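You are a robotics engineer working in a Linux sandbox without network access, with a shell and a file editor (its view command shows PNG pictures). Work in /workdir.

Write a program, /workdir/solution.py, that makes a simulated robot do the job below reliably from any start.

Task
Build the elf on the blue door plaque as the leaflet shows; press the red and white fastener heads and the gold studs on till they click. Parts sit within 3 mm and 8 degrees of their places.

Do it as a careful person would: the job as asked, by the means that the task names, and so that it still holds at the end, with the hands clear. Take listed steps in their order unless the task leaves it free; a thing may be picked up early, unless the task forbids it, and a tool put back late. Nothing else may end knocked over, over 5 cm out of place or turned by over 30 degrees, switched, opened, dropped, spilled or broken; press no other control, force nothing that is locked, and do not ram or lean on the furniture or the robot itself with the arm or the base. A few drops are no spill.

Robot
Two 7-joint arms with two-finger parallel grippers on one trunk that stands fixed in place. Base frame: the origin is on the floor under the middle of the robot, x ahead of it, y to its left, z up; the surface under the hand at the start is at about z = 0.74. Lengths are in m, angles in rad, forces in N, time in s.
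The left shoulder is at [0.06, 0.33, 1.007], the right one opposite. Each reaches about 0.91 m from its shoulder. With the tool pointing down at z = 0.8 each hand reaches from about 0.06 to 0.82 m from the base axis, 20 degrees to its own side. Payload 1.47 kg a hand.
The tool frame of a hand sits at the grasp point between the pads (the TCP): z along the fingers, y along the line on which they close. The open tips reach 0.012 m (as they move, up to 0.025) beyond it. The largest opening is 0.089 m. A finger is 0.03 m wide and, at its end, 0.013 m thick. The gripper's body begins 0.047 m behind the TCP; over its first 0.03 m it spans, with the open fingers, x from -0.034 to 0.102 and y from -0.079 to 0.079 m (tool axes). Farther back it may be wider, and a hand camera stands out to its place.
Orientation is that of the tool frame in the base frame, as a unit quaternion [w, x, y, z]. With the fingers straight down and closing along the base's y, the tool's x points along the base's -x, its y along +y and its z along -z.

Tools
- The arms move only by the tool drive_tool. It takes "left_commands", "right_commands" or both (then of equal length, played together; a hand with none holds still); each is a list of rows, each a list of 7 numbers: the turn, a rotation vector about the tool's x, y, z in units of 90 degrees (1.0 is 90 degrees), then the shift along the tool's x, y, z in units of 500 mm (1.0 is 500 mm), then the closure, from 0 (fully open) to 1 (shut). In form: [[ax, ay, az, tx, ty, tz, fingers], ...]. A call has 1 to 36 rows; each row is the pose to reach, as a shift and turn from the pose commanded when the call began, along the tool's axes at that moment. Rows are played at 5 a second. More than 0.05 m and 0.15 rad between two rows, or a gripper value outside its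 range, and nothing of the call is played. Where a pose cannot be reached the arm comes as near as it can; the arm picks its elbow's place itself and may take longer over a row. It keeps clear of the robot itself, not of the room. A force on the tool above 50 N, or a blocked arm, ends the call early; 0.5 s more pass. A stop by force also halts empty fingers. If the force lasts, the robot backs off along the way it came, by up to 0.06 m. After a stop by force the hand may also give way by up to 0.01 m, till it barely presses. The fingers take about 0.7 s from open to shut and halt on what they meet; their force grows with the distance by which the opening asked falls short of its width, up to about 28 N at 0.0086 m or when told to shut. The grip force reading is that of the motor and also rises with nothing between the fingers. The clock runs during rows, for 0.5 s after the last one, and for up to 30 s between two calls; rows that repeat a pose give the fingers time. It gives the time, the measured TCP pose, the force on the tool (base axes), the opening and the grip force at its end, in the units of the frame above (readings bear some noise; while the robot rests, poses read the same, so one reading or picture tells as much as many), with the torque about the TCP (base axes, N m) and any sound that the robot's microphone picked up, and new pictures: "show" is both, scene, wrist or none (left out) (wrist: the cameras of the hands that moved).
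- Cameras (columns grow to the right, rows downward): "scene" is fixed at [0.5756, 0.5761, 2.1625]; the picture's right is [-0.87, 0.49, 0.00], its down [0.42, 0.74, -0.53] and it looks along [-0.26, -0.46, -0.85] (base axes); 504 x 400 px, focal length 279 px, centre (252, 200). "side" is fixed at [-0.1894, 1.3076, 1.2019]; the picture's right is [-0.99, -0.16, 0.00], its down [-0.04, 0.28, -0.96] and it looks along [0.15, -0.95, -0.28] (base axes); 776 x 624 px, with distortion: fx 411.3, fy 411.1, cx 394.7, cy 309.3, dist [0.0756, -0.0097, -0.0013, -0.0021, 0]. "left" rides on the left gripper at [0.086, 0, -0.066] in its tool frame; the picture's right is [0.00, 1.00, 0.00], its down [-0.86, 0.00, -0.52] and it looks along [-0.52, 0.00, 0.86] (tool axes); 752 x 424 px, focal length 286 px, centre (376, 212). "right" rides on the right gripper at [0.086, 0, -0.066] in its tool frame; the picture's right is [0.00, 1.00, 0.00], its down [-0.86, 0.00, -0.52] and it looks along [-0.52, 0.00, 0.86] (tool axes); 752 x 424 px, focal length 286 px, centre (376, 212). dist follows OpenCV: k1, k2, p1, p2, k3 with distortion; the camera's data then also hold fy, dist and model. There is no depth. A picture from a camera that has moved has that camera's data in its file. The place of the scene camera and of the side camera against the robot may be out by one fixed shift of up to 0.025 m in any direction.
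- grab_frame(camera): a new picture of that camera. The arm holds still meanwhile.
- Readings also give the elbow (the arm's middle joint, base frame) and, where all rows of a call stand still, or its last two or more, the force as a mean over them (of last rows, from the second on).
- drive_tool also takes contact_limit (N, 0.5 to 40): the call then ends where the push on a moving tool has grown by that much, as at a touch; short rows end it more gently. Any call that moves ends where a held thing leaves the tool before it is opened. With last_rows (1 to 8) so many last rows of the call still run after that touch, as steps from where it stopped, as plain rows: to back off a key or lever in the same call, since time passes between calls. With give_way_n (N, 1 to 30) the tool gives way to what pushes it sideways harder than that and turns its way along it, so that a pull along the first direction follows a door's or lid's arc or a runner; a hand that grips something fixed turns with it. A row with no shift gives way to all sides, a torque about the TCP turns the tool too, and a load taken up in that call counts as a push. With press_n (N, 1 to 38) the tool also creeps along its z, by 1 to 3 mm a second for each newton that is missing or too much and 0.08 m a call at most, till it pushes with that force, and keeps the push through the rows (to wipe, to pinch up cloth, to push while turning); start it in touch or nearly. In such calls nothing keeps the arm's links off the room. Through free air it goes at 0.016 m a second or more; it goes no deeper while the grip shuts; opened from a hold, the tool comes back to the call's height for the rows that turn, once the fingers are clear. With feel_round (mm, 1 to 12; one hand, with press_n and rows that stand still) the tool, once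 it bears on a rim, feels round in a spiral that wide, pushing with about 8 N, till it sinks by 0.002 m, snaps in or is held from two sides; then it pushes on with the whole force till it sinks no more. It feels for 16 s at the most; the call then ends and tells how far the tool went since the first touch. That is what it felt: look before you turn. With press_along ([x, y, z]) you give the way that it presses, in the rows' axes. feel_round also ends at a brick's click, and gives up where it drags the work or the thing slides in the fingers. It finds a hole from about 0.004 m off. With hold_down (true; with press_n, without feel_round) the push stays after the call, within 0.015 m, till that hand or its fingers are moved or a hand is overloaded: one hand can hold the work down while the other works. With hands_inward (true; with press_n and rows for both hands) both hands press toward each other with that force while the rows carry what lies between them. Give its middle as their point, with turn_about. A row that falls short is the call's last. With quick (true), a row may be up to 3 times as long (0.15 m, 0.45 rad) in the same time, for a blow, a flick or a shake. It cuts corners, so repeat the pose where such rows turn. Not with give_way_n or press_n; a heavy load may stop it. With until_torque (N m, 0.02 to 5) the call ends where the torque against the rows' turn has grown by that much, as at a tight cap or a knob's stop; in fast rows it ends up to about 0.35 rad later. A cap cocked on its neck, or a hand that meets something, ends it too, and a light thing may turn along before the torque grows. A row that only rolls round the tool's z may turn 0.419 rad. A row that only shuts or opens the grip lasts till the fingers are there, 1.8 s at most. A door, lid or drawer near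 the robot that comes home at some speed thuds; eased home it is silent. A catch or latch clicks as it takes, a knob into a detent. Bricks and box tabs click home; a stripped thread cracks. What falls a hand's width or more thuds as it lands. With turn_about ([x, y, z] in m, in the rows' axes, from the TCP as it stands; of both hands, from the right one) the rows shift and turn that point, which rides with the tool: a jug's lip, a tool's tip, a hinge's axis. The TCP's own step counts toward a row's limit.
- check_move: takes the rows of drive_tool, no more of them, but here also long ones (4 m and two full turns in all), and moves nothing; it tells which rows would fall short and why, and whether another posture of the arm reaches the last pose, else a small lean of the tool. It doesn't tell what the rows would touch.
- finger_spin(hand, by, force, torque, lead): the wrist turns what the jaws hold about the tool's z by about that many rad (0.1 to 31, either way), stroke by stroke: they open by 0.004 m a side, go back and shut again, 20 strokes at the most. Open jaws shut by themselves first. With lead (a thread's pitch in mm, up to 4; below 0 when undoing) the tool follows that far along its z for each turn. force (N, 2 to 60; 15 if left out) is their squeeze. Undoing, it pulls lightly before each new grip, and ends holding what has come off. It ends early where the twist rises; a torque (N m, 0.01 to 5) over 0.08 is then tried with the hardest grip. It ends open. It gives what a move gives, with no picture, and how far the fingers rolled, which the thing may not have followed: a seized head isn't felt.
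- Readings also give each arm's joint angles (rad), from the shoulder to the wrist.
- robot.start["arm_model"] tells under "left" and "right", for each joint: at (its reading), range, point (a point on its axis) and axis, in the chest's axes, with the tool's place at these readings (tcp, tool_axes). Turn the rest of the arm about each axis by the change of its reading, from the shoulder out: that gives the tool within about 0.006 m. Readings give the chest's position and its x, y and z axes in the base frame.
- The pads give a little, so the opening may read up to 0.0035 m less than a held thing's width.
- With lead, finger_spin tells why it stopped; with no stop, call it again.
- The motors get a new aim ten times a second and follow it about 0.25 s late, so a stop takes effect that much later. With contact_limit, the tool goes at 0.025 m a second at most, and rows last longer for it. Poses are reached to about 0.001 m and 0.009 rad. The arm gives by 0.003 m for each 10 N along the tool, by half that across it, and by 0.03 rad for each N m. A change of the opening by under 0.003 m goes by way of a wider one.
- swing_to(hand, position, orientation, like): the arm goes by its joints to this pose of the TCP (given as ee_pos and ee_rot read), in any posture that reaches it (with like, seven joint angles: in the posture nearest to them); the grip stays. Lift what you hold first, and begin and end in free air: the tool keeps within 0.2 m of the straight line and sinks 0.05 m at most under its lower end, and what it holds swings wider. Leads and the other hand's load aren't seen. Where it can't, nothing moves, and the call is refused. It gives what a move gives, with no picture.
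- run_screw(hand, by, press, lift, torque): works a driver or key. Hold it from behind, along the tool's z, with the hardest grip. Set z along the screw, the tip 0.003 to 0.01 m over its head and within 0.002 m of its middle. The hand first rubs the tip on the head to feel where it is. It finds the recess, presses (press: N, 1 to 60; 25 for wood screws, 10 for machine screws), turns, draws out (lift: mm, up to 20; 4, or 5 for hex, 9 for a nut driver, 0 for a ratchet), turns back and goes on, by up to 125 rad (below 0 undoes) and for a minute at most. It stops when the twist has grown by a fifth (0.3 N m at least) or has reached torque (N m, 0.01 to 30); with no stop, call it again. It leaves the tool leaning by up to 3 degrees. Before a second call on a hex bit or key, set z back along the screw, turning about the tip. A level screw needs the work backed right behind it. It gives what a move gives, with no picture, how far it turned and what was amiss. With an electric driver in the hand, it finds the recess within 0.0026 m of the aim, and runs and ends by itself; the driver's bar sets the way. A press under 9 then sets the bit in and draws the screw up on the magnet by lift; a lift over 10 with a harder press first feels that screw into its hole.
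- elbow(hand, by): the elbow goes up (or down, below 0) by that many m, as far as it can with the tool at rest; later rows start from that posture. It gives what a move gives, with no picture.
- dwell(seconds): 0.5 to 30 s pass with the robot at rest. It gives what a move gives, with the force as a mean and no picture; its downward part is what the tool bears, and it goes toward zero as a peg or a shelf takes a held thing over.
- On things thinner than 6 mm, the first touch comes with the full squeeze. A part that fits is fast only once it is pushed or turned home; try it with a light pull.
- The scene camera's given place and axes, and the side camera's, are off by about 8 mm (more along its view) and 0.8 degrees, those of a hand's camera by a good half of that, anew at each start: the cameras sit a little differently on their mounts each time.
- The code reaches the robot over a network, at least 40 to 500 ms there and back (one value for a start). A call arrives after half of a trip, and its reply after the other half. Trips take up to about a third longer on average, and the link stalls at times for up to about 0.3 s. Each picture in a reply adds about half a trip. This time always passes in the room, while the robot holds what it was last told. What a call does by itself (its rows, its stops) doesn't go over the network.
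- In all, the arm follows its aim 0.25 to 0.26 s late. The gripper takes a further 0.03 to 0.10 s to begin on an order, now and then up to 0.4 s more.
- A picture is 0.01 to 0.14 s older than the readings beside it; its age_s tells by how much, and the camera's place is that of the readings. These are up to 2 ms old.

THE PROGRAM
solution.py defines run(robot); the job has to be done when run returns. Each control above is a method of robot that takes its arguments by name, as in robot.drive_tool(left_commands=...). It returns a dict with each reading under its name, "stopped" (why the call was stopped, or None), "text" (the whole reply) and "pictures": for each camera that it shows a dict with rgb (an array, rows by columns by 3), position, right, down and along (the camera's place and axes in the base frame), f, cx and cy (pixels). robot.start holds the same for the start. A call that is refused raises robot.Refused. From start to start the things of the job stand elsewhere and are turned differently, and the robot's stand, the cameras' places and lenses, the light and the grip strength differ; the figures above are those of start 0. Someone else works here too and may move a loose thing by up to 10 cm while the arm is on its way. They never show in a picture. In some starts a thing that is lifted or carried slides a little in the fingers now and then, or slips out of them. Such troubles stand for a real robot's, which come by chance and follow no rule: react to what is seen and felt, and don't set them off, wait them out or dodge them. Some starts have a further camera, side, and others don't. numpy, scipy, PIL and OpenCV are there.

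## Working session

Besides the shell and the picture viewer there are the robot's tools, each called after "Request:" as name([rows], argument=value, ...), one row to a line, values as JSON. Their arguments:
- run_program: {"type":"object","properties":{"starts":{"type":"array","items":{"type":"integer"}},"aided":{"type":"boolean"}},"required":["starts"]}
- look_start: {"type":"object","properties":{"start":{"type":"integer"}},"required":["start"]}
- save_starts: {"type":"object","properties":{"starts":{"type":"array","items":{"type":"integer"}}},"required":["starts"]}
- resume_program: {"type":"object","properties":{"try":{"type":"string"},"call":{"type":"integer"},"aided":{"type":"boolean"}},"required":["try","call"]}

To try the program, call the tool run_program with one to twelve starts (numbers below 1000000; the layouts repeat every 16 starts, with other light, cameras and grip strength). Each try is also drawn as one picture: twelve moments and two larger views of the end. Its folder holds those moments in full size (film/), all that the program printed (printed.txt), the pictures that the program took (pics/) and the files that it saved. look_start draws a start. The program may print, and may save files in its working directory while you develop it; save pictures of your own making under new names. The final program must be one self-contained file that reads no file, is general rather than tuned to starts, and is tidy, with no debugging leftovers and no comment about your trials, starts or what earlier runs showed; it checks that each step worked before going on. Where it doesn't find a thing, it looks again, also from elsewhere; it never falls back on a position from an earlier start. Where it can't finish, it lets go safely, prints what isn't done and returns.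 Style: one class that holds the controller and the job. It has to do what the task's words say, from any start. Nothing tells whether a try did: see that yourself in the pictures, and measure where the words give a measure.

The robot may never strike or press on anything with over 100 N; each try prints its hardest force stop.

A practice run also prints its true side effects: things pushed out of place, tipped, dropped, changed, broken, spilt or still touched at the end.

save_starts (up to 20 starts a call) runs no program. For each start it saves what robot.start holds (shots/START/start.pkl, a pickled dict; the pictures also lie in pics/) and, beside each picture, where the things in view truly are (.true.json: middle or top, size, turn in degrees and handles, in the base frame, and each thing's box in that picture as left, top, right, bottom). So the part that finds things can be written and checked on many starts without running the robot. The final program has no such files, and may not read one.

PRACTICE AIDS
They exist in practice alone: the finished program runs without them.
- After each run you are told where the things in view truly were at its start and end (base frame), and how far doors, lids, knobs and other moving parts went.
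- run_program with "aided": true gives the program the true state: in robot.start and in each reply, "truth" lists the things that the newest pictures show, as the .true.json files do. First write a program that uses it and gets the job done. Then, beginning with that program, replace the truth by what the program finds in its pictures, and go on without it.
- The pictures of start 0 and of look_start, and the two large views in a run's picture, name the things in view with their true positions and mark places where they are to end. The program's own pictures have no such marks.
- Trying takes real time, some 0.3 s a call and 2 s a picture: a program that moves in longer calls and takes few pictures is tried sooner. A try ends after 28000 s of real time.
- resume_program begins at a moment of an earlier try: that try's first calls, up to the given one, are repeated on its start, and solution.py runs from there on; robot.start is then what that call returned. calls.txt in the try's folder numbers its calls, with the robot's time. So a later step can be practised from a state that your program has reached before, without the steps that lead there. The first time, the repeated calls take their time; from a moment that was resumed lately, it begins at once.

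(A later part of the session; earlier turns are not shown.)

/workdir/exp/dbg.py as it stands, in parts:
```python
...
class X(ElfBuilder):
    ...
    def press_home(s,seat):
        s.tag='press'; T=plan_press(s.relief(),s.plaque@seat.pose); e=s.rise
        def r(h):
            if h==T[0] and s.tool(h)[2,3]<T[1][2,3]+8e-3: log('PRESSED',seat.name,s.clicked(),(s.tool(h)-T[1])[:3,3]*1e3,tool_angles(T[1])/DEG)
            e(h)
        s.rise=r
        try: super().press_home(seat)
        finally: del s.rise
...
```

Request:
run_program(starts=[118,127,115,114,117,120,123,124], aided=true)

```text
start 118: the program ran to its end; ended at 1436 s after 716 calls; force stops 0; side effects: none; picture: runs/022_start118/film.png
truly, at the start (base frame, m): door plaque middle [0.59, 0.04, 0.756], turned 88.0 degrees; elf hand middle [0.519, -0.263, 0.749], turned -108.0 degrees; elf boot middle [0.719, -0.387, 0.756], turned 159.0 degrees; elf hand middle [0.606, 0.485, 0.747], turned -35.0 degrees; elf boot middle [0.645, 0.253, 0.758], turned -53.0 degrees; elf sleeve middle [0.5, -0.17, 0.749], turned -3.0 degrees; elf sleeve middle [0.613, 0.377, 0.758], turned 126.0 degrees; elf thigh middle [0.554, 0.378, 0.754], turned 88.0 degrees; elf thigh middle [0.418, 0.333, 0.743], turned 89.0 degrees; elf tunic middle [0.758, -0.242, 0.757], turned 71.0 degrees; elf head middle [0.843, 0.4, 0.756], turned 170.0 degrees; fastener head middle [0.747, -0.301, 0.751], turned -81.0 degrees; fastener head middle [0.611, -0.456, 0.745], turned -127.0 degrees; fastener head middle [0.462, -0.287, 0.751], turned -22.0 degrees; fastener head middle [0.65, -0.359, 0.751], turned 20.0 degrees; fastener head middle [0.422, -0.46, 0.745], turned 164.0 degrees
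truly, at the end (base frame, m): door plaque middle [0.59, 0.04, 0.756], turned 88.0 degrees; elf hand middle [0.608, 0.122, 0.762], turned 88.0 degrees; elf boot middle [0.709, 0.082, 0.762], turned 88.0 degrees; elf hand middle [0.603, -0.043, 0.762], turned 89.0 degrees; elf boot middle [0.707, -0.009, 0.762], turned 89.0 degrees; elf sleeve middle [0.569, -0.009, 0.757], turned -72.0 degrees; elf sleeve middle [0.572, 0.09, 0.757], turned -111.0 degrees; elf thigh middle [0.656, 0.01, 0.757], turned -18.0 degrees; elf thigh middle [0.658, 0.065, 0.757], turned -166.0 degrees; elf tunic middle [0.602, 0.039, 0.767], turned 88.0 degrees; elf head middle [0.843, 0.4, 0.756], turned 170.0 degrees; fastener head middle [0.639, 0.016, 0.772], turned -148.0 degrees; fastener head middle [0.462, -0.287, 0.751], turned -22.0 degrees; fastener head middle [0.422, -0.46, 0.745], turned 164.0 degrees; fastener head middle [0.457, -0.118, 0.745], turned 51.0 degrees; fastener head middle [0.422, -0.295, 0.745], turned 81.0 degrees
Not done: red fastener head at the right shoulder, red fastener head at the left

start 127: the program ran to its end; ended at 1446 s after 649 calls; force stops 0; side effects: none; picture: runs/022_start127/film.png
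truly, at the start (base frame, m): door plaque middle [0.724, 0.115, 0.756], turned 92.0 degrees; elf hand middle [0.535, -0.221, 0.748], turned -41.0 degrees; elf boot middle [0.848, -0.343, 0.746], turned -98.0 degrees; elf hand middle [0.678, 0.621, 0.746], turned 45.0 degrees; elf boot middle [0.613, 0.332, 0.754], turned 8.0 degrees; elf sleeve middle [0.633, -0.326, 0.747], turned -159.0 degrees; elf sleeve middle [0.727, 0.362, 0.758], turned 39.0 degrees; elf thigh middle [0.586, 0.482, 0.754], turned -114.0 degrees; elf thigh middle [0.665, 0.485, 0.755], turned 156.0 degrees; elf tunic middle [0.79, -0.111, 0.763], turned -94.0 degrees; elf head middle [0.897, 0.526, 0.757], turned 18.0 degrees; fastener head middle [0.748, -0.349, 0.745], turned 138.0 degrees; fastener head middle [0.513, -0.175, 0.745], turned -178.0 degrees; fastener head middle [0.625, -0.265, 0.751], turned -165.0 degrees; fastener head middle [0.695, -0.194, 0.751], turned -123.0 degrees; fastener head middle [0.716, -0.235, 0.751], turned 172.0 degrees
truly, at the end (base frame, m): door plaque middle [0.724, 0.115, 0.756], turned 92.0 degrees; elf hand middle [0.736, 0.198, 0.762], turned 92.0 degrees; elf boot middle [0.84, 0.164, 0.762], turned 92.0 degrees; elf hand middle [0.741, 0.033, 0.762], turned 92.0 degrees; elf boot middle [0.843, 0.074, 0.762], turned 92.0 degrees; elf sleeve middle [0.706, 0.066, 0.757], turned 112.0 degrees; elf sleeve middle [0.703, 0.164, 0.757], turned -108.0 degrees; elf thigh middle [0.79, 0.145, 0.757], turned -162.0 degrees; elf thigh middle [0.792, 0.09, 0.757], turned 166.0 degrees; elf tunic middle [0.736, 0.116, 0.767], turned 92.0 degrees; elf head middle [0.897, 0.526, 0.757], turned 18.0 degrees; fastener head middle [0.698, 0.084, 0.771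], turned -70.0 degrees; fastener head middle [0.696, 0.146, 0.771], turned -91.0 degrees; fastener head middle [0.625, -0.265, 0.751], turned -165.0 degrees; fastener head middle [0.695, -0.194, 0.751], turned -123.0 degrees; fastener head middle [0.708, 0.182, 0.771], turned -122.0 degrees
The right hand doesn't sit as it should.
The right hand doesn't sit as it should.
Not done: red fastener head at the right hip, red fastener head at the left hip,

start 115: the program ran to its end; ended at 817 s after 469 calls; force stops 0; side effects: none; picture: runs/022_start115/film.png
truly, at the start (base frame, m): door plaque middle [0.609, -0.074, 0.756], turned -89.0 degrees; elf hand middle [0.421, -0.419, 0.746], turned 134.0 degrees; elf boot middle [0.726, -0.517, 0.749], turned 10.0 degrees; elf hand middle [0.693, 0.326, 0.754], turned -140.0 degrees; elf boot middle [0.537, 0.139, 0.753], turned 93.0 degrees; elf sleeve middle [0.581, -0.362, 0.749], turned 119.0 degrees; elf sleeve middle [0.78, 0.195, 0.754], turned 82.0 degrees; elf thigh middle [0.484, 0.256, 0.747], turned -25.0 degrees; elf thigh middle [0.611, 0.427, 0.743], turned -116.0 degrees; elf tunic middle [0.747, -0.342, 0.758], turned 29.0 degrees; elf head middle [0.828, 0.306, 0.757], turned -7.0 degrees; fastener head middle [0.409, -0.341, 0.745], turned 135.0 degrees; fastener head middle [0.462, -0.316, 0.751], turned 40.0 degrees; fastener head middle [0.586, -0.225, 0.748], turned 154.0 degrees; fastener head middle [0.631, -0.56, 0.745], turned 158.0 degrees; fastener head middle [0.825, -0.411, 0.745], turned -166.0 degrees
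truly, at the end (base frame, m): door plaque middle [0.609, -0.074, 0.756], turned -89.0 degrees; elf hand middle [0.595, -0.158, 0.762], turned -89.0 degrees; elf boot middle [0.492, -0.121, 0.762], turned -89.0 degrees; elf hand middle [0.593, 0.008, 0.762], turned -88.0 degrees; elf boot middle [0.49, -0.03, 0.762], turned -89.0 degrees; elf sleeve middle [0.628, -0.024, 0.757], turned -69.0 degrees; elf sleeve middle [0.629, -0.124, 0.757], turned 71.0 degrees; elf thigh middle [0.542, -0.102, 0.757], turned -163.0 degrees; elf thigh middle [0.541, -0.047, 0.757], turned 164.0 degrees; elf tunic middle [0.597, -0.074, 0.767], turned -89.0 degrees; elf head middle [0.828, 0.306, 0.757], turned -7.0 degrees; fastener head middle [0.409, -0.341, 0.745], turned 135.0 degrees; fastener head middle [0.462, -0.316, 0.751], turned 40.0 degrees; fastener head middle [0.635, -0.107, 0.773], turned -31.0 degrees; fastener head middle [0.585, -0.491, 0.751], turned -129.0 degrees; fastener head middle [0.6, -0.275, 0.751], turned 16.0 degrees
Not done: red fastener head at the right shoulder, red fastener head at the righ

start 114: the program ran to its end; ended at 996 s after 476 calls; force stops 0; side effects: none; picture: runs/022_start114/film.png
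truly, at the start (base frame, m): door plaque middle [0.656, 0.02, 0.756], turned -91.0 degrees; elf hand middle [0.655, -0.436, 0.747], turned 110.0 degrees; elf boot middle [0.793, -0.226, 0.749], turned 120.0 degrees; elf hand middle [0.59, 0.388, 0.758], turned -146.0 degrees; elf boot middle [0.541, 0.205, 0.754], turned 77.0 degrees; elf sleeve middle [0.477, -0.354, 0.747], turned -17.0 degrees; elf sleeve middle [0.852, 0.319, 0.743], turned -107.0 degrees; elf thigh middle [0.56, 0.494, 0.743], turned 162.0 degrees; elf thigh middle [0.45, 0.412, 0.744], turned 34.0 degrees; elf tunic middle [0.647, -0.186, 0.763], turned 6.0 degrees; elf head middle [0.709, 0.395, 0.764], turned -78.0 degrees; fastener head middle [0.91, -0.317, 0.745], turned -163.0 degrees; fastener head middle [0.785, -0.22, 0.751], turned -162.0 degrees; fastener head middle [0.49, -0.398, 0.751], turned 9.0 degrees; fastener head middle [0.532, -0.438, 0.745], turned 54.0 degrees; fastener head middle [0.5, -0.145, 0.751], turned -61.0 degrees
truly, at the end (base frame, m): door plaque middle [0.656, 0.02, 0.756], turned -91.0 degrees; elf hand middle [0.64, -0.063, 0.762], turned -91.0 degrees; elf boot middle [0.538, -0.023, 0.762], turned -91.0 degrees; elf hand middle [0.642, 0.103, 0.762], turned -91.0 degrees; elf boot middle [0.539, 0.067, 0.762], turned -90.0 degrees; elf sleeve middle [0.675, -0.03, 0.757], turned -111.0 degrees; elf sleeve middle [0.677, 0.069, 0.757], turned -71.0 degrees; elf thigh middle [0.59, 0.049, 0.757], turned -17.0 degrees; elf thigh middle [0.589, -0.007, 0.757], turned 16.0 degrees; elf tunic middle [0.644, 0.02, 0.767], turned -91.0 degrees; elf head middle [0.709, 0.395, 0.764], turned -78.0 degrees; fastener head middle [0.49, -0.398, 0.751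], turned 9.0 degrees; fastener head middle [0.563, -0.361, 0.753], turned 89.0 degrees; fastener head middle [0.5, -0.145, 0.751], turned -61.0 degrees; fastener head middle [0.552, -0.266, 0.751], turned -151.0 degrees; fastener head middle [0.607, -0.275, 0.751], turned -74.0 degrees
Not done: red fastener head at the right shoulder, red fastener head at the left

start 117: the program ran to its end; ended at 772 s after 461 calls; force stops 0; side effects: none; picture: runs/022_start117/film.png
truly, at the start (base frame, m): door plaque middle [0.602, 0.075, 0.756], turned -90.0 degrees; elf hand middle [0.437, -0.166, 0.748], turned -12.0 degrees; elf boot middle [0.735, -0.314, 0.756], turned -137.0 degrees; elf hand middle [0.589, 0.448, 0.758], turned 111.0 degrees; elf boot middle [0.623, 0.348, 0.758], turned -68.0 degrees; elf sleeve middle [0.556, -0.254, 0.749], turned 69.0 degrees; elf sleeve middle [0.732, 0.355, 0.756], turned -180.0 degrees; elf thigh middle [0.519, 0.356, 0.757], turned -172.0 degrees; elf thigh middle [0.484, 0.441, 0.749], turned 28.0 degrees; elf tunic middle [0.583, -0.132, 0.762], turned 175.0 degrees; elf head middle [0.788, 0.507, 0.757], turned 139.0 degrees; fastener head middle [0.645, -0.311, 0.751], turned 0.0 degrees; fastener head middle [0.408, -0.078, 0.745], turned 67.0 degrees; fastener head middle [0.414, -0.011, 0.745], turned 17.0 degrees; fastener head middle [0.751, -0.407, 0.745], turned 91.0 degrees; fastener head middle [0.539, -0.337, 0.751], turned 126.0 degrees
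truly, at the end (base frame, m): door plaque middle [0.602, 0.075, 0.756], turned -90.0 degrees; elf hand middle [0.587, -0.008, 0.762], turned -90.0 degrees; elf boot middle [0.484, 0.03, 0.762], turned -90.0 degrees; elf hand middle [0.587, 0.158, 0.762], turned -90.0 degrees; elf boot middle [0.484, 0.12, 0.762], turned -90.0 degrees; elf sleeve middle [0.622, 0.124, 0.757], turned 109.0 degrees; elf sleeve middle [0.622, 0.025, 0.757], turned 70.0 degrees; elf thigh middle [0.536, 0.048, 0.757], turned -163.0 degrees; elf thigh middle [0.535, 0.102, 0.757], turned -16.0 degrees; elf tunic middle [0.591, 0.075, 0.767], turned -90.0 degrees; elf head middle [0.788, 0.507, 0.757], turned 139.0 degrees; fastener head middle [0.645, -0.311, 0.751], turned 0.0 degrees; fastener head middle [0.408, -0.078, 0.745], turned 67.0 degrees; fastener head middle [0.414, -0.011, 0.745], turned 17.0 degrees; fastener head middle [0.629, 0.044, 0.771], turned 145.0 degrees; fastener head middle [0.539, -0.337, 0.751], turned 126.0 degrees
Not done: red fastener head at the right shoulder, red fastener head at the left

start 120: the program ran to its end; ended at 1119 s after 595 calls; force stops 0; side effects: none; picture: runs/022_start120/film.png
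truly, at the start (base frame, m): door plaque middle [0.676, 0.073, 0.756], turned 90.0 degrees; elf hand middle [0.582, -0.279, 0.749], turned 6.0 degrees; elf boot middle [0.79, -0.338, 0.754], turned 15.0 degrees; elf hand middle [0.652, 0.464, 0.758], turned -152.0 degrees; elf boot middle [0.729, 0.316, 0.749], turned -3.0 degrees; elf sleeve middle [0.562, -0.173, 0.749], turned 176.0 degrees; elf sleeve middle [0.649, 0.303, 0.756], turned -109.0 degrees; elf thigh middle [0.828, 0.33, 0.753], turned 108.0 degrees; elf thigh middle [0.518, 0.5, 0.747], turned -48.0 degrees; elf tunic middle [0.703, -0.143, 0.762], turned -161.0 degrees; elf head middle [0.81, 0.514, 0.76], turned 94.0 degrees; fastener head middle [0.795, -0.253, 0.751], turned 45.0 degrees; fastener head middle [0.721, -0.255, 0.751], turned 135.0 degrees; fastener head middle [0.869, -0.066, 0.745], turned -114.0 degrees; fastener head middle [0.505, -0.341, 0.751], turned -62.0 degrees; fastener head middle [0.635, -0.41, 0.745], turned 20.0 degrees
truly, at the end (base frame, m): door plaque middle [0.676, 0.073, 0.756], turned 90.0 degrees; elf hand middle [0.69, 0.156, 0.762], turned 90.0 degrees; elf boot middle [0.793, 0.119, 0.762], turned 90.0 degrees; elf hand middle [0.691, -0.01, 0.762], turned 90.0 degrees; elf boot middle [0.794, 0.028, 0.762], turned 90.0 degrees; elf sleeve middle [0.656, 0.024, 0.757], turned 110.0 degrees; elf sleeve middle [0.656, 0.122, 0.757], turned -109.0 degrees; elf thigh middle [0.743, 0.046, 0.757], turned -16.0 degrees; elf thigh middle [0.743, 0.101, 0.757], turned -164.0 degrees; elf tunic middle [0.687, 0.073, 0.767], turned 90.0 degrees; elf head middle [0.81, 0.514, 0.76], turned 94.0 degrees; fastener head middle [0.721, -0.255, 0.751], turned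 135.0 degrees; fastener head middle [0.505, -0.341, 0.751], turned -62.0 degrees; fastener head middle [0.663, 0.005, 0.771], turned 22.0 degrees; fastener head middle [0.76, 0.041, 0.772], turned 162.0 degrees; fastener head middle [0.531, -0.188, 0.751], turned 92.0 degrees
Not done: red fastener head at the right shoulder, red fastener head at the left

start 123: the program ran to its end; ended at 925 s after 466 calls; force stops 0; side effects: none; picture: runs/022_start123/film.png
truly, at the start (base frame, m): door plaque middle [0.602, -0.025, 0.756], turned -90.0 degrees; elf hand middle [0.567, -0.475, 0.748], turned -112.0 degrees; elf boot middle [0.688, -0.468, 0.751], turned -63.0 degrees; elf hand middle [0.544, 0.364, 0.758], turned -147.0 degrees; elf boot middle [0.588, 0.205, 0.758], turned 128.0 degrees; elf sleeve middle [0.507, -0.344, 0.749], turned -167.0 degrees; elf sleeve middle [0.794, 0.156, 0.743], turned 87.0 degrees; elf thigh middle [0.476, 0.179, 0.753], turned 92.0 degrees; elf thigh middle [0.441, 0.35, 0.754], turned -34.0 degrees; elf tunic middle [0.722, -0.288, 0.763], turned 128.0 degrees; elf head middle [0.678, 0.445, 0.758], turned 102.0 degrees; fastener head middle [0.522, -0.277, 0.751], turned 45.0 degrees; fastener head middle [0.428, -0.336, 0.745], turned 45.0 degrees; fastener head middle [0.46, -0.185, 0.745], turned 130.0 degrees; fastener head middle [0.565, -0.313, 0.751], turned -53.0 degrees; fastener head middle [0.466, -0.454, 0.751], turned 91.0 degrees
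truly, at the end (base frame, m): door plaque middle [0.602, -0.025, 0.756], turned -90.0 degrees; elf hand middle [0.587, -0.108, 0.762], turned -91.0 degrees; elf boot middle [0.485, -0.071, 0.762], turned -90.0 degrees; elf hand middle [0.586, 0.058, 0.762], turned -90.0 degrees; elf boot middle [0.484, 0.02, 0.762], turned -90.0 degrees; elf sleeve middle [0.621, 0.024, 0.757], turned -70.0 degrees; elf sleeve middle [0.622, -0.074, 0.757], turned 71.0 degrees; elf thigh middle [0.535, -0.053, 0.757], turned 16.0 degrees; elf thigh middle [0.535, 0.002, 0.757], turned -16.0 degrees; elf tunic middle [0.591, -0.025, 0.767], turned -90.0 degrees; elf head middle [0.678, 0.445, 0.758], turned 102.0 degrees; fastener head middle [0.522, -0.277, 0.751], turned 45.0 degrees; fastener head middle [0.46, -0.185, 0.745], turned 130.0 degrees; fastener head middle [0.565, -0.313, 0.751], turned -53.0 degrees; fastener head middle [0.466, -0.453, 0.751], turned 91.0 degrees; fastener head middle [0.546, -0.2, 0.751], turned 154.0 degrees
Not done: red fastener head at the right shoulder, red fastener head at the left

start 124: the program ran to its end; ended at 919 s after 514 calls; force stops 0; side effects: none; picture: runs/022_start124/film.png
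truly, at the start (base frame, m): door plaque middle [0.689, 0.131, 0.756], turned -88.0 degrees; elf hand middle [0.562, -0.254, 0.749], turned 36.0 degrees; elf boot middle [0.813, -0.29, 0.754], turned -72.0 degrees; elf hand middle [0.56, 0.614, 0.747], turned 6.0 degrees; elf boot middle [0.651, 0.383, 0.758], turned -4.0 degrees; elf sleeve middle [0.588, -0.105, 0.749], turned -127.0 degrees; elf sleeve middle [0.761, 0.373, 0.749], turned 46.0 degrees; elf thigh middle [0.545, 0.37, 0.755], turned -22.0 degrees; elf thigh middle [0.532, 0.493, 0.748], turned 127.0 degrees; elf tunic middle [0.815, -0.146, 0.762], turned -10.0 degrees; elf head middle [0.811, 0.579, 0.758], turned -94.0 degrees; fastener head middle [0.652, -0.176, 0.751], turned 104.0 degrees; fastener head middle [0.525, -0.268, 0.745], turned 147.0 degrees; fastener head middle [0.632, -0.338, 0.745], turned 85.0 degrees; fastener head middle [0.606, -0.187, 0.751], turned 39.0 degrees; fastener head middle [0.511, -0.194, 0.745], turned -39.0 degrees
truly, at the end (base frame, m): door plaque middle [0.689, 0.131, 0.756], turned -88.0 degrees; elf hand middle [0.677, 0.048, 0.762], turned -89.0 degrees; elf boot middle [0.573, 0.082, 0.762], turned -88.0 degrees; elf hand middle [0.672, 0.213, 0.762], turned -88.0 degrees; elf boot middle [0.57, 0.172, 0.762], turned -89.0 degrees; elf sleeve middle [0.71, 0.082, 0.757], turned -108.0 degrees; elf sleeve middle [0.707, 0.181, 0.757], turned -69.0 degrees; elf thigh middle [0.622, 0.156, 0.757], turned 165.0 degrees; elf thigh middle [0.623, 0.101, 0.757], turned 18.0 degrees; elf tunic middle [0.678, 0.13, 0.767], turned -88.0 degrees; elf head middle [0.811, 0.579, 0.758], turned -94.0 degrees; fastener head middle [0.525, -0.268, 0.745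], turned 147.0 degrees; fastener head middle [0.632, -0.338, 0.745], turned 85.0 degrees; fastener head middle [0.606, -0.187, 0.751], turned 39.0 degrees; fastener head middle [0.606, 0.096, 0.771], turned 147.0 degrees; fastener head middle [0.541, -0.297, 0.751], turned 92.0 degrees
Not done: red fastener head at the right shoulder, red fastener head at the left
```

```bash
cd /workdir; for r in 115 127; do echo == $r; grep -h ">>>" runs/022_start$r/log.txt | sed 's/^\[[0-9|]*\] //' | cut -c1-120 | sort | uniq -c | sort -rn | head; done; grep -n -m1 -A45 "PLAN red\|PLAN white\|PLAN gold" runs/022_start115/log.txt | cut -c1-190
```

```text
== 115
     43 >>> Trouble: there is no room to press on the cap.
      1 >>> Trouble: the fingers have no proper hold of the red fastener head.
      1 >>> Trouble: a cap went down its peg with no click.
      1 >>> Not done: red fastener head at the right shoulder, red fastener head at the right hip, red fastener head at the left
== 127
     42 >>> Trouble: there is no room to press on the cap.
      2 >>> The right hand doesn't sit as it should.
      1 >>> Trouble: the gold stud slipped out of the fingers.
      1 >>> Not done: red fastener head at the right hip, red fastener head at the left hip, white fastener head at the left elb
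96:[63|479] PLAN red fastener head right 0.5 w 14.0 ov 5.5 [41.9  0.   0. ] -> left shoulder [-74.4   0.    0. ] 
97-[64|486]  last 0.92 [-0.1  0.5 -0.1] [-0.   0.1  0. ]
98-[64|492] >>> Trouble: the fingers have no proper hold of the red fastener head.
99-[66|500]  plaque [-0.2  1.   0.1  0. ]
100-[66|500] round [ 635.1 -561.1  749. ] hea0.99 gol0.90 red0.88 gol0.84 red0.91 red0.85 red0.94 whi0.81 whi0.76
101-[68|514]  plaque None
102-[68|514]  cap red 0.88 [ 682.  -568.8  745.5] 0 ['red', 'red']
103-[68|514] PLAN red fastener head right 0.4 w 14.0 ov 5.5 [52.4  0.   0. ] -> left shoulder [-74.4   0.    0. ] 
104-[69|520]  last 0.92 [-0.3  0.4 -0.1] [-0.1  0.1  0. ]
105-[69|529]  held w 14.1 [0.  0.  0.7]
106-[70|537]  load 0.69 [-0.2  1.2 -0. ] [-0. -0. -0.]
107-[70|537]  plaque [-0.6  0.2  0.1 -0. ]
108-[70|542]   drive [1, 6] err [0.7 0.  2.8] w 14.1 stopped in row 12 (right hand): the force on the tool changed by as much as was asked; the commanded pose now lies on the row's line, as 
109-[72|560]  plaque [0.2 0.1 0.  0. ]
110-[72|560]  cap red 0.40 [ 586.6 -224.7  745.5] 0 ['red', 'red']
111-[72|560] PLAN red fastener head right 2.2 w 14.0 ov 2.5 [96.7 40.   0. ] -> right shoulder [-89.4  40.    0. ] 
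112-[73|566]  last 0.64 [-0.4  0.4  0. ] [-0.2  0.1  0. ]
113-[73|576]  held w 13.4 [-0.4  0.   0.1]
114-[74|582]  load 0.54 [0.4 1.1 0.3] [-0.   0.1 -0. ]
115-[74|582]  plaque [-0.4 -0.   0.1  0. ]
116-[74|588]   drive [1, 6] err [-0.1 -0.8  1.9] w 13.4  
117-[74|589]   drive [1, 12] err [-0.2  0.   3.6] w 13.4  
118-[74|592] >>> Trouble: a cap went down its peg with no click.
119-[76|598]  plaque [ 0.1  0.1 -0.   0. ]
120-[76|598] round [ 635.  -104.1  771.1] hea0.99 gol0.90 gol0.84 red0.91 red0.85 whi0.76 whi0.91
121-[76|598] >>> Trouble: there is no room to press on the cap.
122-[78|603]  plaque [-0.1 -0.1  0.1  0. ]
123-[78|603] round [ 635.  -104.1  771.1] hea0.99 gol0.90 gol0.84 red0.91 red0.85 whi0.76 whi0.91
124-[78|603] >>> Trouble: there is no room to press on the cap.
125-[80|608]  plaque [0.2 0.2 0.  0. ]
126-[80|608] round [ 635.  -104.1  771.1] hea0.99 gol0.90 gol0.84 red0.91 red0.85 whi0.76 whi0.91
127-[80|608] >>> Trouble: there is no room to press on the cap.
128-[82|613]  plaque [-0.   0.   0.2  0. ]
129-[82|613] round [ 635.  -104.1  771.1] hea0.99 gol0.90 gol0.84 red0.91 red0.85 whi0.76 whi0.91
130-[82|613] >>> Trouble: there is no room to press on the cap.
131-[84|618]  plaque [ 0.1 -0.2  0.  -0. ]
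132-[84|618] round [ 635.  -104.1  771.1] hea0.99 gol0.90 gol0.84 red0.91 red0.85 whi0.76 whi0.91
133-[84|618] >>> Trouble: there is no room to press on the cap.
134-[86|623]  plaque [-0.  -0.1  0.1 -0. ]
135-[86|623] round [ 635.  -104.1  771.1] hea0.99 gol0.90 gol0.84 red0.91 red0.85 whi0.76 whi0.91
136-[86|623] >>> Trouble: there is no room to press on the cap.
137-[88|628]  plaque [ 0.   0.2 -0.1 -0. ]
138-[88|628] round [ 635.  -104.1  771.1] hea0.99 gol0.90 gol0.84 red0.91 red0.85 whi0.76 whi0.91
139-[88|628] >>> Trouble: there is no room to press on the cap.
140-[90|633]  plaque [0.  0.  0.1 0. ]
141-[90|633] round [ 635.  -104.1  771.1] hea0.99 gol0.90 gol0.84 red0.91 red0.85 whi0.76 whi0.91
```

```bash
cd /workdir && sed -i "s/s.tag='press'; T=plan_press/s.tag='press'; seat.perched=False; T=plan_press/" exp/dbg.py; for r in runs/022_*; do echo == $r; grep -h ">>>\|DROP\|SWING.*REFUSED\|FLIP\|PLAQUE" $r/log.txt | grep -v "no room\|Not done" | cut -c1-130; done
```

```text
== runs/022_start114
[33|286] >>> Trouble: the thigh slipped out of the fingers.
[68|646] >>> Trouble: the red fastener head slipped out of the fingers.
[74|704] DROP gold stud [515.5 -15.4 771.7] 0
[74|707] >>> Trouble: the gold stud slipped out of the fingers.
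== runs/022_start115
[64|492] >>> Trouble: the fingers have no proper hold of the red fastener head.
[74|592] >>> Trouble: a cap went down its peg with no click.
== runs/022_start117
[49|355] >>> Trouble: the boot slipped out of the fingers.
[71|533] DROP red fastener head [627.3  43.5 771. ] 0
[71|535] >>> Trouble: the red fastener head slipped out of the fingers.
== runs/022_start118
[53|474] >>> Trouble: the fingers have no proper hold of the boot.
[66|602] >>> Trouble: the fingers have no proper hold of the boot.
[70|624] >>> Trouble: the hand isn't where it was.
[81|736] >>> Trouble: the right hand doesn't go on.
[91|845] >>> Trouble: the boot slipped out of the fingers.
[96|875] >>> Trouble: the fingers have no proper hold of the boot.
[101|912] >>> Trouble: the boot slipped out of the fingers.
[111|996] >>> Trouble: the fingers have no proper hold of the boot.
[123|1116] DROP red fastener head [638.5  15.2 771. ] 0
[123|1119] >>> Trouble: the red fastener head slipped out of the fingers.
== runs/022_start120
[21|156] >>> Trouble: the sleeve slipped out of the fingers.
[58|442] >>> Trouble: the boot slipped out of the fingers.
[71|553] >>> Trouble: the fingers have no proper hold of the boot.
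[76|579] >>> Trouble: the boot slipped out of the fingers.
[102|864] DROP white fastener head [761.3  39.9 771. ] 0
[102|866] >>> Trouble: the white fastener head slipped out of the fingers.
== runs/022_start123
[26|208] SWING left [-1.7 -0.8  2.1  1.6  0.4  1.2  1.6] REFUSED [538.9   7.1 900.7]
[69|636] DROP red fastener head [629.  -55.3 771.1] 0
[69|639] >>> Trouble: the red fastener head slipped out of the fingers.
== runs/022_start124
[51|391] FLIP right [-0.4  0.8  0.5  1.4 -0.5  0.8  0.2] [-0.8  1.3  1.   1.6 -0.6 -0.1 -0.5] [ 769.6 -337.1  829.4] [-176.6   15.
[53|424] FLIP right [ 1.6  1.  -0.9  2.   0.3 -0.2  0.8] [ 1.3  0.9 -1.1  1.9  0.6  0.9  1.3] [574.5  92.3 815.9] [-167.9   55.2  
[91|678] DROP white fastener head [606.8  95.2 771. ] 0
[91|680] >>> Trouble: the white fastener head slipped out of the fingers.
== runs/022_start127
[74|726] >>> The right hand doesn't sit as it should.
[82|774] >>> The right hand doesn't sit as it should.
[111|1148] DROP gold stud [861.4 158.7 771.1] 0
[111|1151] >>> Trouble: the gold stud slipped out of the fingers.
```

```bash
cd /workdir && awk -F'[][|]' '$2>=50 && $2<=118' runs/022_start118/log.txt | grep -v "plaque\|drive \[2, \|stopped in row" | cut -c1-170 | head -90
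```

```text
[50|438]  load 0.66 [0.  0.2 0. ] [ 0.9 -0.3 -0.1]
[52|458] inspect boot 0.83 [ 726.6 -387.2  757.9] slope 14
[52|458] PLAN boot right 2.0 w 41.5 ov 4.4 [-152.4   38.4  -16.6] -> right boot [148.5  45.    0. ] lift 0.5
[53|463]  last 0.87 [-0.  -0.2 -0.1] [-0.1 -0.  -0.5]
[53|474] >>> Trouble: the fingers have no proper hold of the boot.
[55|481] round [ 726.9 -385.8  756.9] hea0.99 han0.96 red0.91 gol0.90 gol0.89 whi0.73 whi0.71 han0.94 whi0.71 boo0.92 red0.94 red0.90 red0.82
[57|492] inspect hand (mirrored) 0.98 [606.1 484.5 749.1] slope 9
[57|492] PLAN hand (mirrored) left 2.5 w 72.2 ov 3.0 [-49.8  38.5  -7.5] -> left hand [78.5 45.   0. ] lift 0.5
[58|498]  last 0.93 [ 0.3 -0.1 -0. ] [ 0.3 -0.1 -0.2]
[58|510]  held w 72.3 [-0.4  0.   0.5]
[59|519]  load 0.79 [ 2.  -0.1  2. ] [ 1.7 -0.7 -0.8]
[60|530]  load 0.79 [-0.1  0.5 -0.1] [ 1.8 -0.6 -0.1]
[61|542]  load 0.82 [-0.2 -0.6 -0.2] [ 0.9  0.3 -0.3]
[62|553]  load 0.84 [ 0.1 -0.   0.1] [-0.4 -0.4  0. ]
[63|564]  load 0.88 [0.1 0.  0.1] [-0.1 -0.4  0. ]
[65|586] inspect boot 0.86 [ 731.3 -371.5  751.6] slope 1
[65|586] PLAN boot right 3.2 w 33.2 ov 4.4 [-139.7   54.9   -1.8] -> right boot [178.5  55.    0. ] lift 0.5
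[66|592]  last 0.91 [-0.1  0.   0. ] [-0.1  0.1 -0.3]
[66|602] >>> Trouble: the fingers have no proper hold of the boot.
[68|610] round [ 731.1 -371.3  751.1] hea0.99 red0.91 gol0.90 gol0.89 whi0.73 whi0.71 han0.94 whi0.71 boo0.90 red0.91 red0.89 red0.83
[70|624] >>> Trouble: the hand isn't where it was.
[72|638] round [ 519.6 -262.9  751.4] hea0.99 gol0.90 whi0.71 boo0.90 red0.91 red0.89 han0.95 red0.91 gol0.90 red0.83
[74|650] inspect hand 0.93 [ 490.2 -220.1  750.4] slope 2
[74|650] PLAN hand left 3.7 w 29.6 ov 3.0 [-175.2   15.9   -1.3] -> right hand [28.5 15.   0. ] lift 0.5
[75|655]  last 0.98 [-0.3 -0.5  0.1] [-0.2 -0.4  0.4]
[75|666]  held w 29.6 [0.  0.  0.1]
[76|673]  load 0.92 [-0.  -0.8 -0. ] [ 0.4 -0.9  0.4]
[77|685]  load 0.88 [2.  0.5 0.6] [5.6 3.4 0.4]
[78|696]  load 0.89 [0.6 0.1 0.1] [ 0.2  1.3 -0.5]
[79|706]  load 0.90 [ 0.1 -0.   0. ] [0.5 0.1 0. ]
[80|717]  load 0.88 [-0.1 -0.1 -0. ] [ 0.4 -0.3  0.2]
[81|728]  load 0.84 [0.  0.3 0. ] [ 0.1 -0.3  0. ]
[81|736] >>> Trouble: the right hand doesn't go on.
[83|753] inspect hand 0.96 [681.7 132.5 758.2] slope 0
[83|753] PLAN hand left 2.1 w 27.6 ov 3.0 [-109.7   45.2    0.5] -> right hand [-141.5   45.     0. ] lift 0.5
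[84|760]  last 0.99 [-0.  -0.4 -0.1] [-0.  -0.4 -0.6]
[84|772]  held w 27.9 [-0.6  0.  -0.4]
[85|774]  load 0.78 [0.7 0.3 0.7] [3.3 0.5 1.1]
[86|785]  load 0.80 [-0.2 -0.1 -0.2] [1.5 0.8 0. ]
[87|796]  load 0.85 [0.1 0.  0.1] [ 0.2 -0.2  0.1]
[88|807]  load 0.87 [-0.2  0.5 -0.2] [ 0.8 -0.5  0.1]
[88|815]   drive [1, 6] err [0.2 0.5 0.6] w 27.9  
[90|828] inspect boot 0.81 [ 738.3 -374.1  751.9] slope 1
[90|828] PLAN boot right 3.0 w 42.5 ov 3.0 [-91.8  30.8   0.1] -> right boot [-121.5   30.     0. ] lift 0.5
[91|832]  last 0.85 [-0.   0.2 -0.1] [ 0.   0.2 -0.3]
[91|845] >>> Trouble: the boot slipped out of the fingers.
[93|852] round [ 716.7 -395.1  754. ] hea0.99 gol0.90 whi0.71 red0.92 whi0.74 boo0.93 red0.93 red0.91 red0.84 gol0.83
[95|860] inspect boot 0.84 [ 738.5 -370.8  756.8] slope 11
[95|860] PLAN boot right 1.6 w 35.9 ov 4.4 [-142.4    5.9   -7. ] -> right boot [-171.5   15.     0. ] lift 0.5
[96|866]  last 0.82 [ 0.3 -0.5  0.2] [ 0.4 -0.4  0.4]
[96|875] >>> Trouble: the fingers have no proper hold of the boot.
[98|882] round [ 738.3 -371.1  756.4] hea0.99 gol0.90 whi0.71 red0.92 whi0.74 gol0.83 boo0.90 red0.92 red0.88 red0.83
[99|890]   drive [] err [-3.4  0.3  1.8] w 88.7  ['right hand out of reach, approached as far as the arm can: row 3 (row 3: the arm is stretched; short by 0.005 m and 0.0
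[99|892] SWING right [-0.3  1.2  0.2  0.3  0.1  1.6 -1.5] [-0.3  1.2  0.2  0.5  0.1  1.5 -1.5] [ 771.9 -416.3  899.3]
[100|894] inspect boot 0.88 [ 738.2 -370.7  756.8] slope 11
[100|894] PLAN boot right 1.9 w 33.2 ov 4.4 [-158.1    4.1   -3.6] -> right boot [178.5  15.    0. ] lift 0.5
[101|899]  last 0.81 [-0.1  0.3  0.3] [0.  0.3 0.5]
[101|910]  held w 26.6 [ 0.   0.  -0.1]
[101|912] >>> Trouble: the boot slipped out of the fingers.
[103|916] round [ 716.  -387.9  754. ] hea0.99 gol0.90 whi0.71 red0.92 whi0.74 fac0.90 red0.94 red0.90 red0.83 gol0.83
[105|930] inspect face-down boot 0.83 [ 738.  -359.6  756.6] slope 12
[105|930] PLAN face-down boot right 1.8 w 33.0 ov 4.4 [-156.8   55.8  -15.8] -> rest [513.  -20.  801.5] 120 [100. -55.   0.] 
[106|941]  last 0.88 [ 0.8 -0.1 -0.2] [ 0.7 -0.1  0. ]
[106|952]  held w 33.2 [-0.5  0.  -0. ]
[108|974] round [513. -20. 754.] hea0.99 gol0.90 whi0.71 red0.92 whi0.74 red0.90 gol0.83 red0.93 red0.73 boo0.95 whi0.71
[110|983] inspect boot 0.83 [517.9 -39.7 759.9] slope 0
[110|983] PLAN boot right 1.9 w 35.9 ov 4.4 [-76.1  15.3  -0.4] -> right boot [-171.5   15.     0. ] lift 0.5
[111|987]  last 0.89 [-0.1  0.2  0.1] [-0.1  0.2  0.1]
[111|996] >>> Trouble: the fingers have no proper hold of the boot.
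[113|1005] round [517.9 -39.3 759. ] hea0.99 gol0.90 whi0.71 red0.92 whi0.74 red0.90 gol0.83 red0.93 red0.73 boo0.95 whi0.73
[115|1017] inspect boot 0.98 [517.7 -38.5 759.4] slope 1
[115|1017] PLAN boot right 2.6 w 33.2 ov 4.4 [-96.7  44.2  -0.4] -> right boot [168.5  45.    0. ] lift 0.5
[116|1029]  last 0.90 [ 0.1 -0.4  0. ] [ 0.1 -0.3 -0. ]
[116|1040]  held w 33.0 [-0.5  0.   0.1]
[117|1045]  load 0.65 [-0.3  0.2 -0.3] [-2.2 -1.2  1.1]
[117|1052]   drive [1, 6] err [0.1 0.  0.1] w 33.0  
```

```bash
cd /workdir && cat exp/tr.py; ./py exp/tr.py 118 boot | head -30
```

```text
exec(open('exp/lib.py').read())
S=pickle.load(open('runs/%s/shots.pkl'%sys.argv[1],'rb')); last={}
for i,v in enumerate(S):
    for t in v.truth or []:
        if any(k in t['name'] for k in sys.argv[2:]):
            d={k:x for k,x in t.items() if k not in('box','boxes','picture','camera','in')}
            key=str({k:(np.round(x,3).tolist() if isinstance(x,list) and x and isinstance(x[0],float) else x) for k,x in d.items() if not isinstance(x,dict)})
            if key not in last: print(i,key[:200]); last[key]=1Traceback (most recent call last):
  File "/workdir/exp/tr.py", line 2, in <module>
    S=pickle.load(open('runs/%s/shots.pkl'%sys.argv[1],'rb')); last={}
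                  ~~~~^^^^^^^^^^^^^^^^^^^^^^^^^^^^^^^^^^^^^^
FileNotFoundError: [Errno 2] No such file or directory: 'runs/118/shots.pkl'
```

```bash
cd /workdir && head -c 600 runs/022_start118/calls.txt; echo; grep -n -E " (46[89]|47[0-4]|59[6-9]|60[0-2]|99[1-6])\.[0-9]" runs/022_start118/calls.txt | cut -c1-200 | head -20; awk -F'[][|]' '$2>=58 && $2<=63 || $2>=76 && $2<=81' runs/022_start118/log.txt | sed 's/stopped in row \([0-9]*\).*/stop\1/' | cut -c1-110; cat exp/vn.py
```

```text
1 1.2 s drive_tool
2 2.4 s swing_to
3 3.7 s drive_tool
4 5.5 s swing_to
5 11.2 s drive_tool
6 14.1 s drive_tool
7 18.6 s drive_tool
8 19.0 s grab_frame
9 21.6 s drive_tool
10 22.0 s grab_frame
11 26.0 s drive_tool
12 26.4 s grab_frame
13 30.3 s drive_tool
14 30.7 s grab_frame
15 36.2 s drive_tool
16 37.7 s drive_tool
17 38.1 s grab_frame
18 41.8 s drive_tool
19 42.2 s grab_frame
20 45.1 s drive_tool
21 45.5 s grab_frame
22 48.4 s drive_tool
23 48.8 s grab_frame
24 51.7 s drive_tool
25 52.1 s grab_frame
26 56.2 s drive_tool
27 60.6 s drive_tool
28 61.0 s grab_frame
29 66.3 s drive_tool
30 66.7 
210:210 468.7 s drive_tool
211:211 470.5 s drive_tool
212:212 472.2 s drive_tool
213:213 473.9 s drive_tool
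276:276 597.1 s drive_tool
277:277 599.1 s drive_tool
278:278 600.6 s drive_tool
279:279 602.1 s drive_tool
478:478 992.7 s drive_tool
479:479 994.2 s drive_tool
480:480 996.1 s drive_tool
[58|498]  last 0.93 [ 0.3 -0.1 -0. ] [ 0.3 -0.1 -0.2]
[58|510]  held w 72.3 [-0.4  0.   0.5]
[59|519]  load 0.79 [ 2.  -0.1  2. ] [ 1.7 -0.7 -0.8]
[59|519]  plaque [0.1 0.2 0.1 0. ]
[59|524]   drive [2, 6] err [-0.2 -0.  11.6] w 72.1 stop5
[59|526]   drive [1, 6] err [-0.2  0.2 11.3] w 72.1 stop6
[59|528]   drive [1, 6] err [-0.1  0.1 10.5] w 72.1 stop6
[60|530]  load 0.79 [-0.1  0.5 -0.1] [ 1.8 -0.6 -0.1]
[60|530]  plaque [0.2 0.4 0.1 0. ]
[60|535]   drive [2, 6] err [-0.1  0.5 13.5] w 72.1 stop4
[60|537]   drive [1, 6] err [-0.4 -0.1 13.1] w 72.1 stop6
[60|539]   drive [1, 6] err [-0.1  0.1 12.9] w 72.1 stop6
[61|542]  load 0.82 [-0.2 -0.6 -0.2] [ 0.9  0.3 -0.3]
[61|542]  plaque [ 0.3  0.3 -0.   0. ]
[61|546]   drive [2, 6] err [-0.1 -0.1 12.9] w 72.1 stop4
[61|548]   drive [1, 6] err [ 0.1 -0.1 12.9] w 72.1 stop6
[61|550]   drive [1, 6] err [ 0.   0.  12.9] w 72.1 stop6
[62|553]  load 0.84 [ 0.1 -0.   0.1] [-0.4 -0.4  0. ]
[62|553]  plaque [0.3 0.2 0.3 0. ]
[62|558]   drive [2, 6] err [ 0.5  0.4 11. ] w 72.1 stop5
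[62|559]   drive [1, 6] err [ 0.2  0.  10.8] w 72.1 stop5
[62|561]   drive [1, 6] err [ 0.   0.  10.6] w 72.1 stop5
[63|564]  load 0.88 [0.1 0.  0.1] [-0.1 -0.4  0. ]
[63|564]  plaque [0.2 0.5 0.1 0. ]
[63|570]   drive [2, 6] err [0.4 0.2 0.7] w 72.1  
[76|673]  load 0.92 [-0.  -0.8 -0. ] [ 0.4 -0.9  0.4]
[76|673]  plaque [ 0.2 -0.1  0.2  0. ]
[76|678]   drive [2, 6] err [ 0.  -0.3  7.7] w 29.6 stop6
[76|680]   drive [1, 6] err [ 0.  -0.2  7.8] w 29.6 stop5
[76|682]   drive [1, 6] err [ 0.  -0.1  7.7] w 29.6 stop5
[77|685]  load 0.88 [2.  0.5 0.6] [5.6 3.4 0.4]
[77|685]  plaque [ 0.4 -0.4  0.1  0. ]
[77|688]   drive [15, 6] err [ 0.7 -0.3  2.4] w 29.6 stop6
[77|689]   drive [2, 6] err [ 0.8 -0.5 16. ] w 29.6 stop3
[77|691]   drive [1, 6] err [ 0.1  0.  16. ] w 29.6 stop5
[77|693]   drive [1, 6] err [ 0.1 -0.1 16. ] w 29.6 stop5
[78|696]  load 0.89 [0.6 0.1 0.1] [ 0.2  1.3 -0.5]
[78|696]  plaque [0.3 0.  0.1 0. ]
[78|700]   drive [2, 6] err [ 0.7 -0.1 15.8] w 29.6 stop3
[78|702]   drive [1, 6] err [-0.2 -0.4 15.8] w 29.6 stop4
[78|703]   drive [1, 6] err [ 0.2 -0.1 15.9] w 29.6 stop5
[79|706]  load 0.90 [ 0.1 -0.   0. ] [0.5 0.1 0. ]
[79|706]  plaque [ 0.4 -0.   0.   0. ]
[79|711]   drive [2, 6] err [ 0.3 -0.6 16.6] w 29.6 stop3
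[79|712]   drive [1, 6] err [ 0.3  0.1 16.6] w 29.6 stop5
[79|714]   drive [1, 6] err [ 0.3 -0.3 16.5] w 29.6 stop5
[80|717]  load 0.88 [-0.1 -0.1 -0. ] [ 0.4 -0.3  0.2]
[80|717]  plaque [ 0.2 -0.1 -0.  -0. ]
[80|720]   drive [15, 6] err [-0.4  0.4  3. ] w 29.6 stop6
[80|722]   drive [2, 6] err [-0.5  0.3 16.6] w 29.6 stop3
[80|723]   drive [1, 6] err [ 0.2  0.1 16.6] w 29.6 stop4
[80|725]   drive [1, 6] err [-0.1 -0.1 16.6] w 29.6 stop4
[81|728]  load 0.84 [0.  0.3 0. ] [ 0.1 -0.3  0. ]
[81|728]  plaque [0.4 0.1 0.2 0. ]
[81|730]   drive [15, 6] err [-0.1 -0.2  2.8] w 29.6 stop6
[81|732]   drive [2, 6] err [-0.1 -0.3 16.4] w 29.6 stop4
[81|734]   drive [1, 6] err [ 0.1  0.  16.4] w 29.6 stop5
[81|736]   drive [1, 6] err [ 0.  -0.1 16.4] w 29.6 stop5
[81|736] >>> Trouble: the right hand doesn't go on.
[81|743]   drive [15, 3] err [-0.   0.5  3.7] w 29.6 stop4
# vn.py run what size scale cols [shot numbers]
exec(open('exp/lib.py').read())
run=sys.argv[1]; S,st=load3(int(run) if run.isdigit() else run); what=sys.argv[2].split(','); r=int(sys.argv[3]); sc=float(sys.argv[4]); only=list(map(int,sys.argv[6:])); ims=[]
for k in st.notes:
    if k['what'] not in what or (only and k['n'] not in only): continue
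    sh=SH[k['name']]
    if not only and sh.flat!=(r>45): continue
    for i in ([k['n']-2,k['n']-1] if k['what'] in('cap','sits') else [k['n']-1]):
        v=S[i]; P=k['pose']; u=np.int32(project(v,apply(P,sh.middle))+.5); big=cv2.copyMakeBorder(u8(v.rgb**.7*5.3),200,200,200,200,0)
        im=cv2.resize(big[u[1]-r+200:u[1]+r+200,u[0]-r+200:u[0]+r+200],None,fx=sc,fy=sc,interpolation=cv2.INTER_CUBIC)
        for Q,col in((P,(255,0,0)),(k.get('fit'),(0,255,255))):
            if Q is None: continue
            H=project(v,apply(Q,sh.points[::2])) if sh.flat else cv2.convexHull(np.float32(project(v,apply(Q,sh.bottom))))[:,0]
            for q in (H-u+r+.5)*sc-.5: cv2.circle(im,tuple(np.int32(q+.5)),1 if not sh.flat else 0,col,-1)
        cv2.putText(im,'%d %s'%(k['n'],k['what']),(1,12),0,.45,(0,255,0)); ims.append(im)
mont(ims,int(sys.argv[5]),'v/a.png'); print(len(ims))
```

```bash
cd /workdir && ./py exp/vn.py 118 load 80 2.4 4 59 60 62 63 76 77 78 81 85 86 87 88
```

```text
12
```

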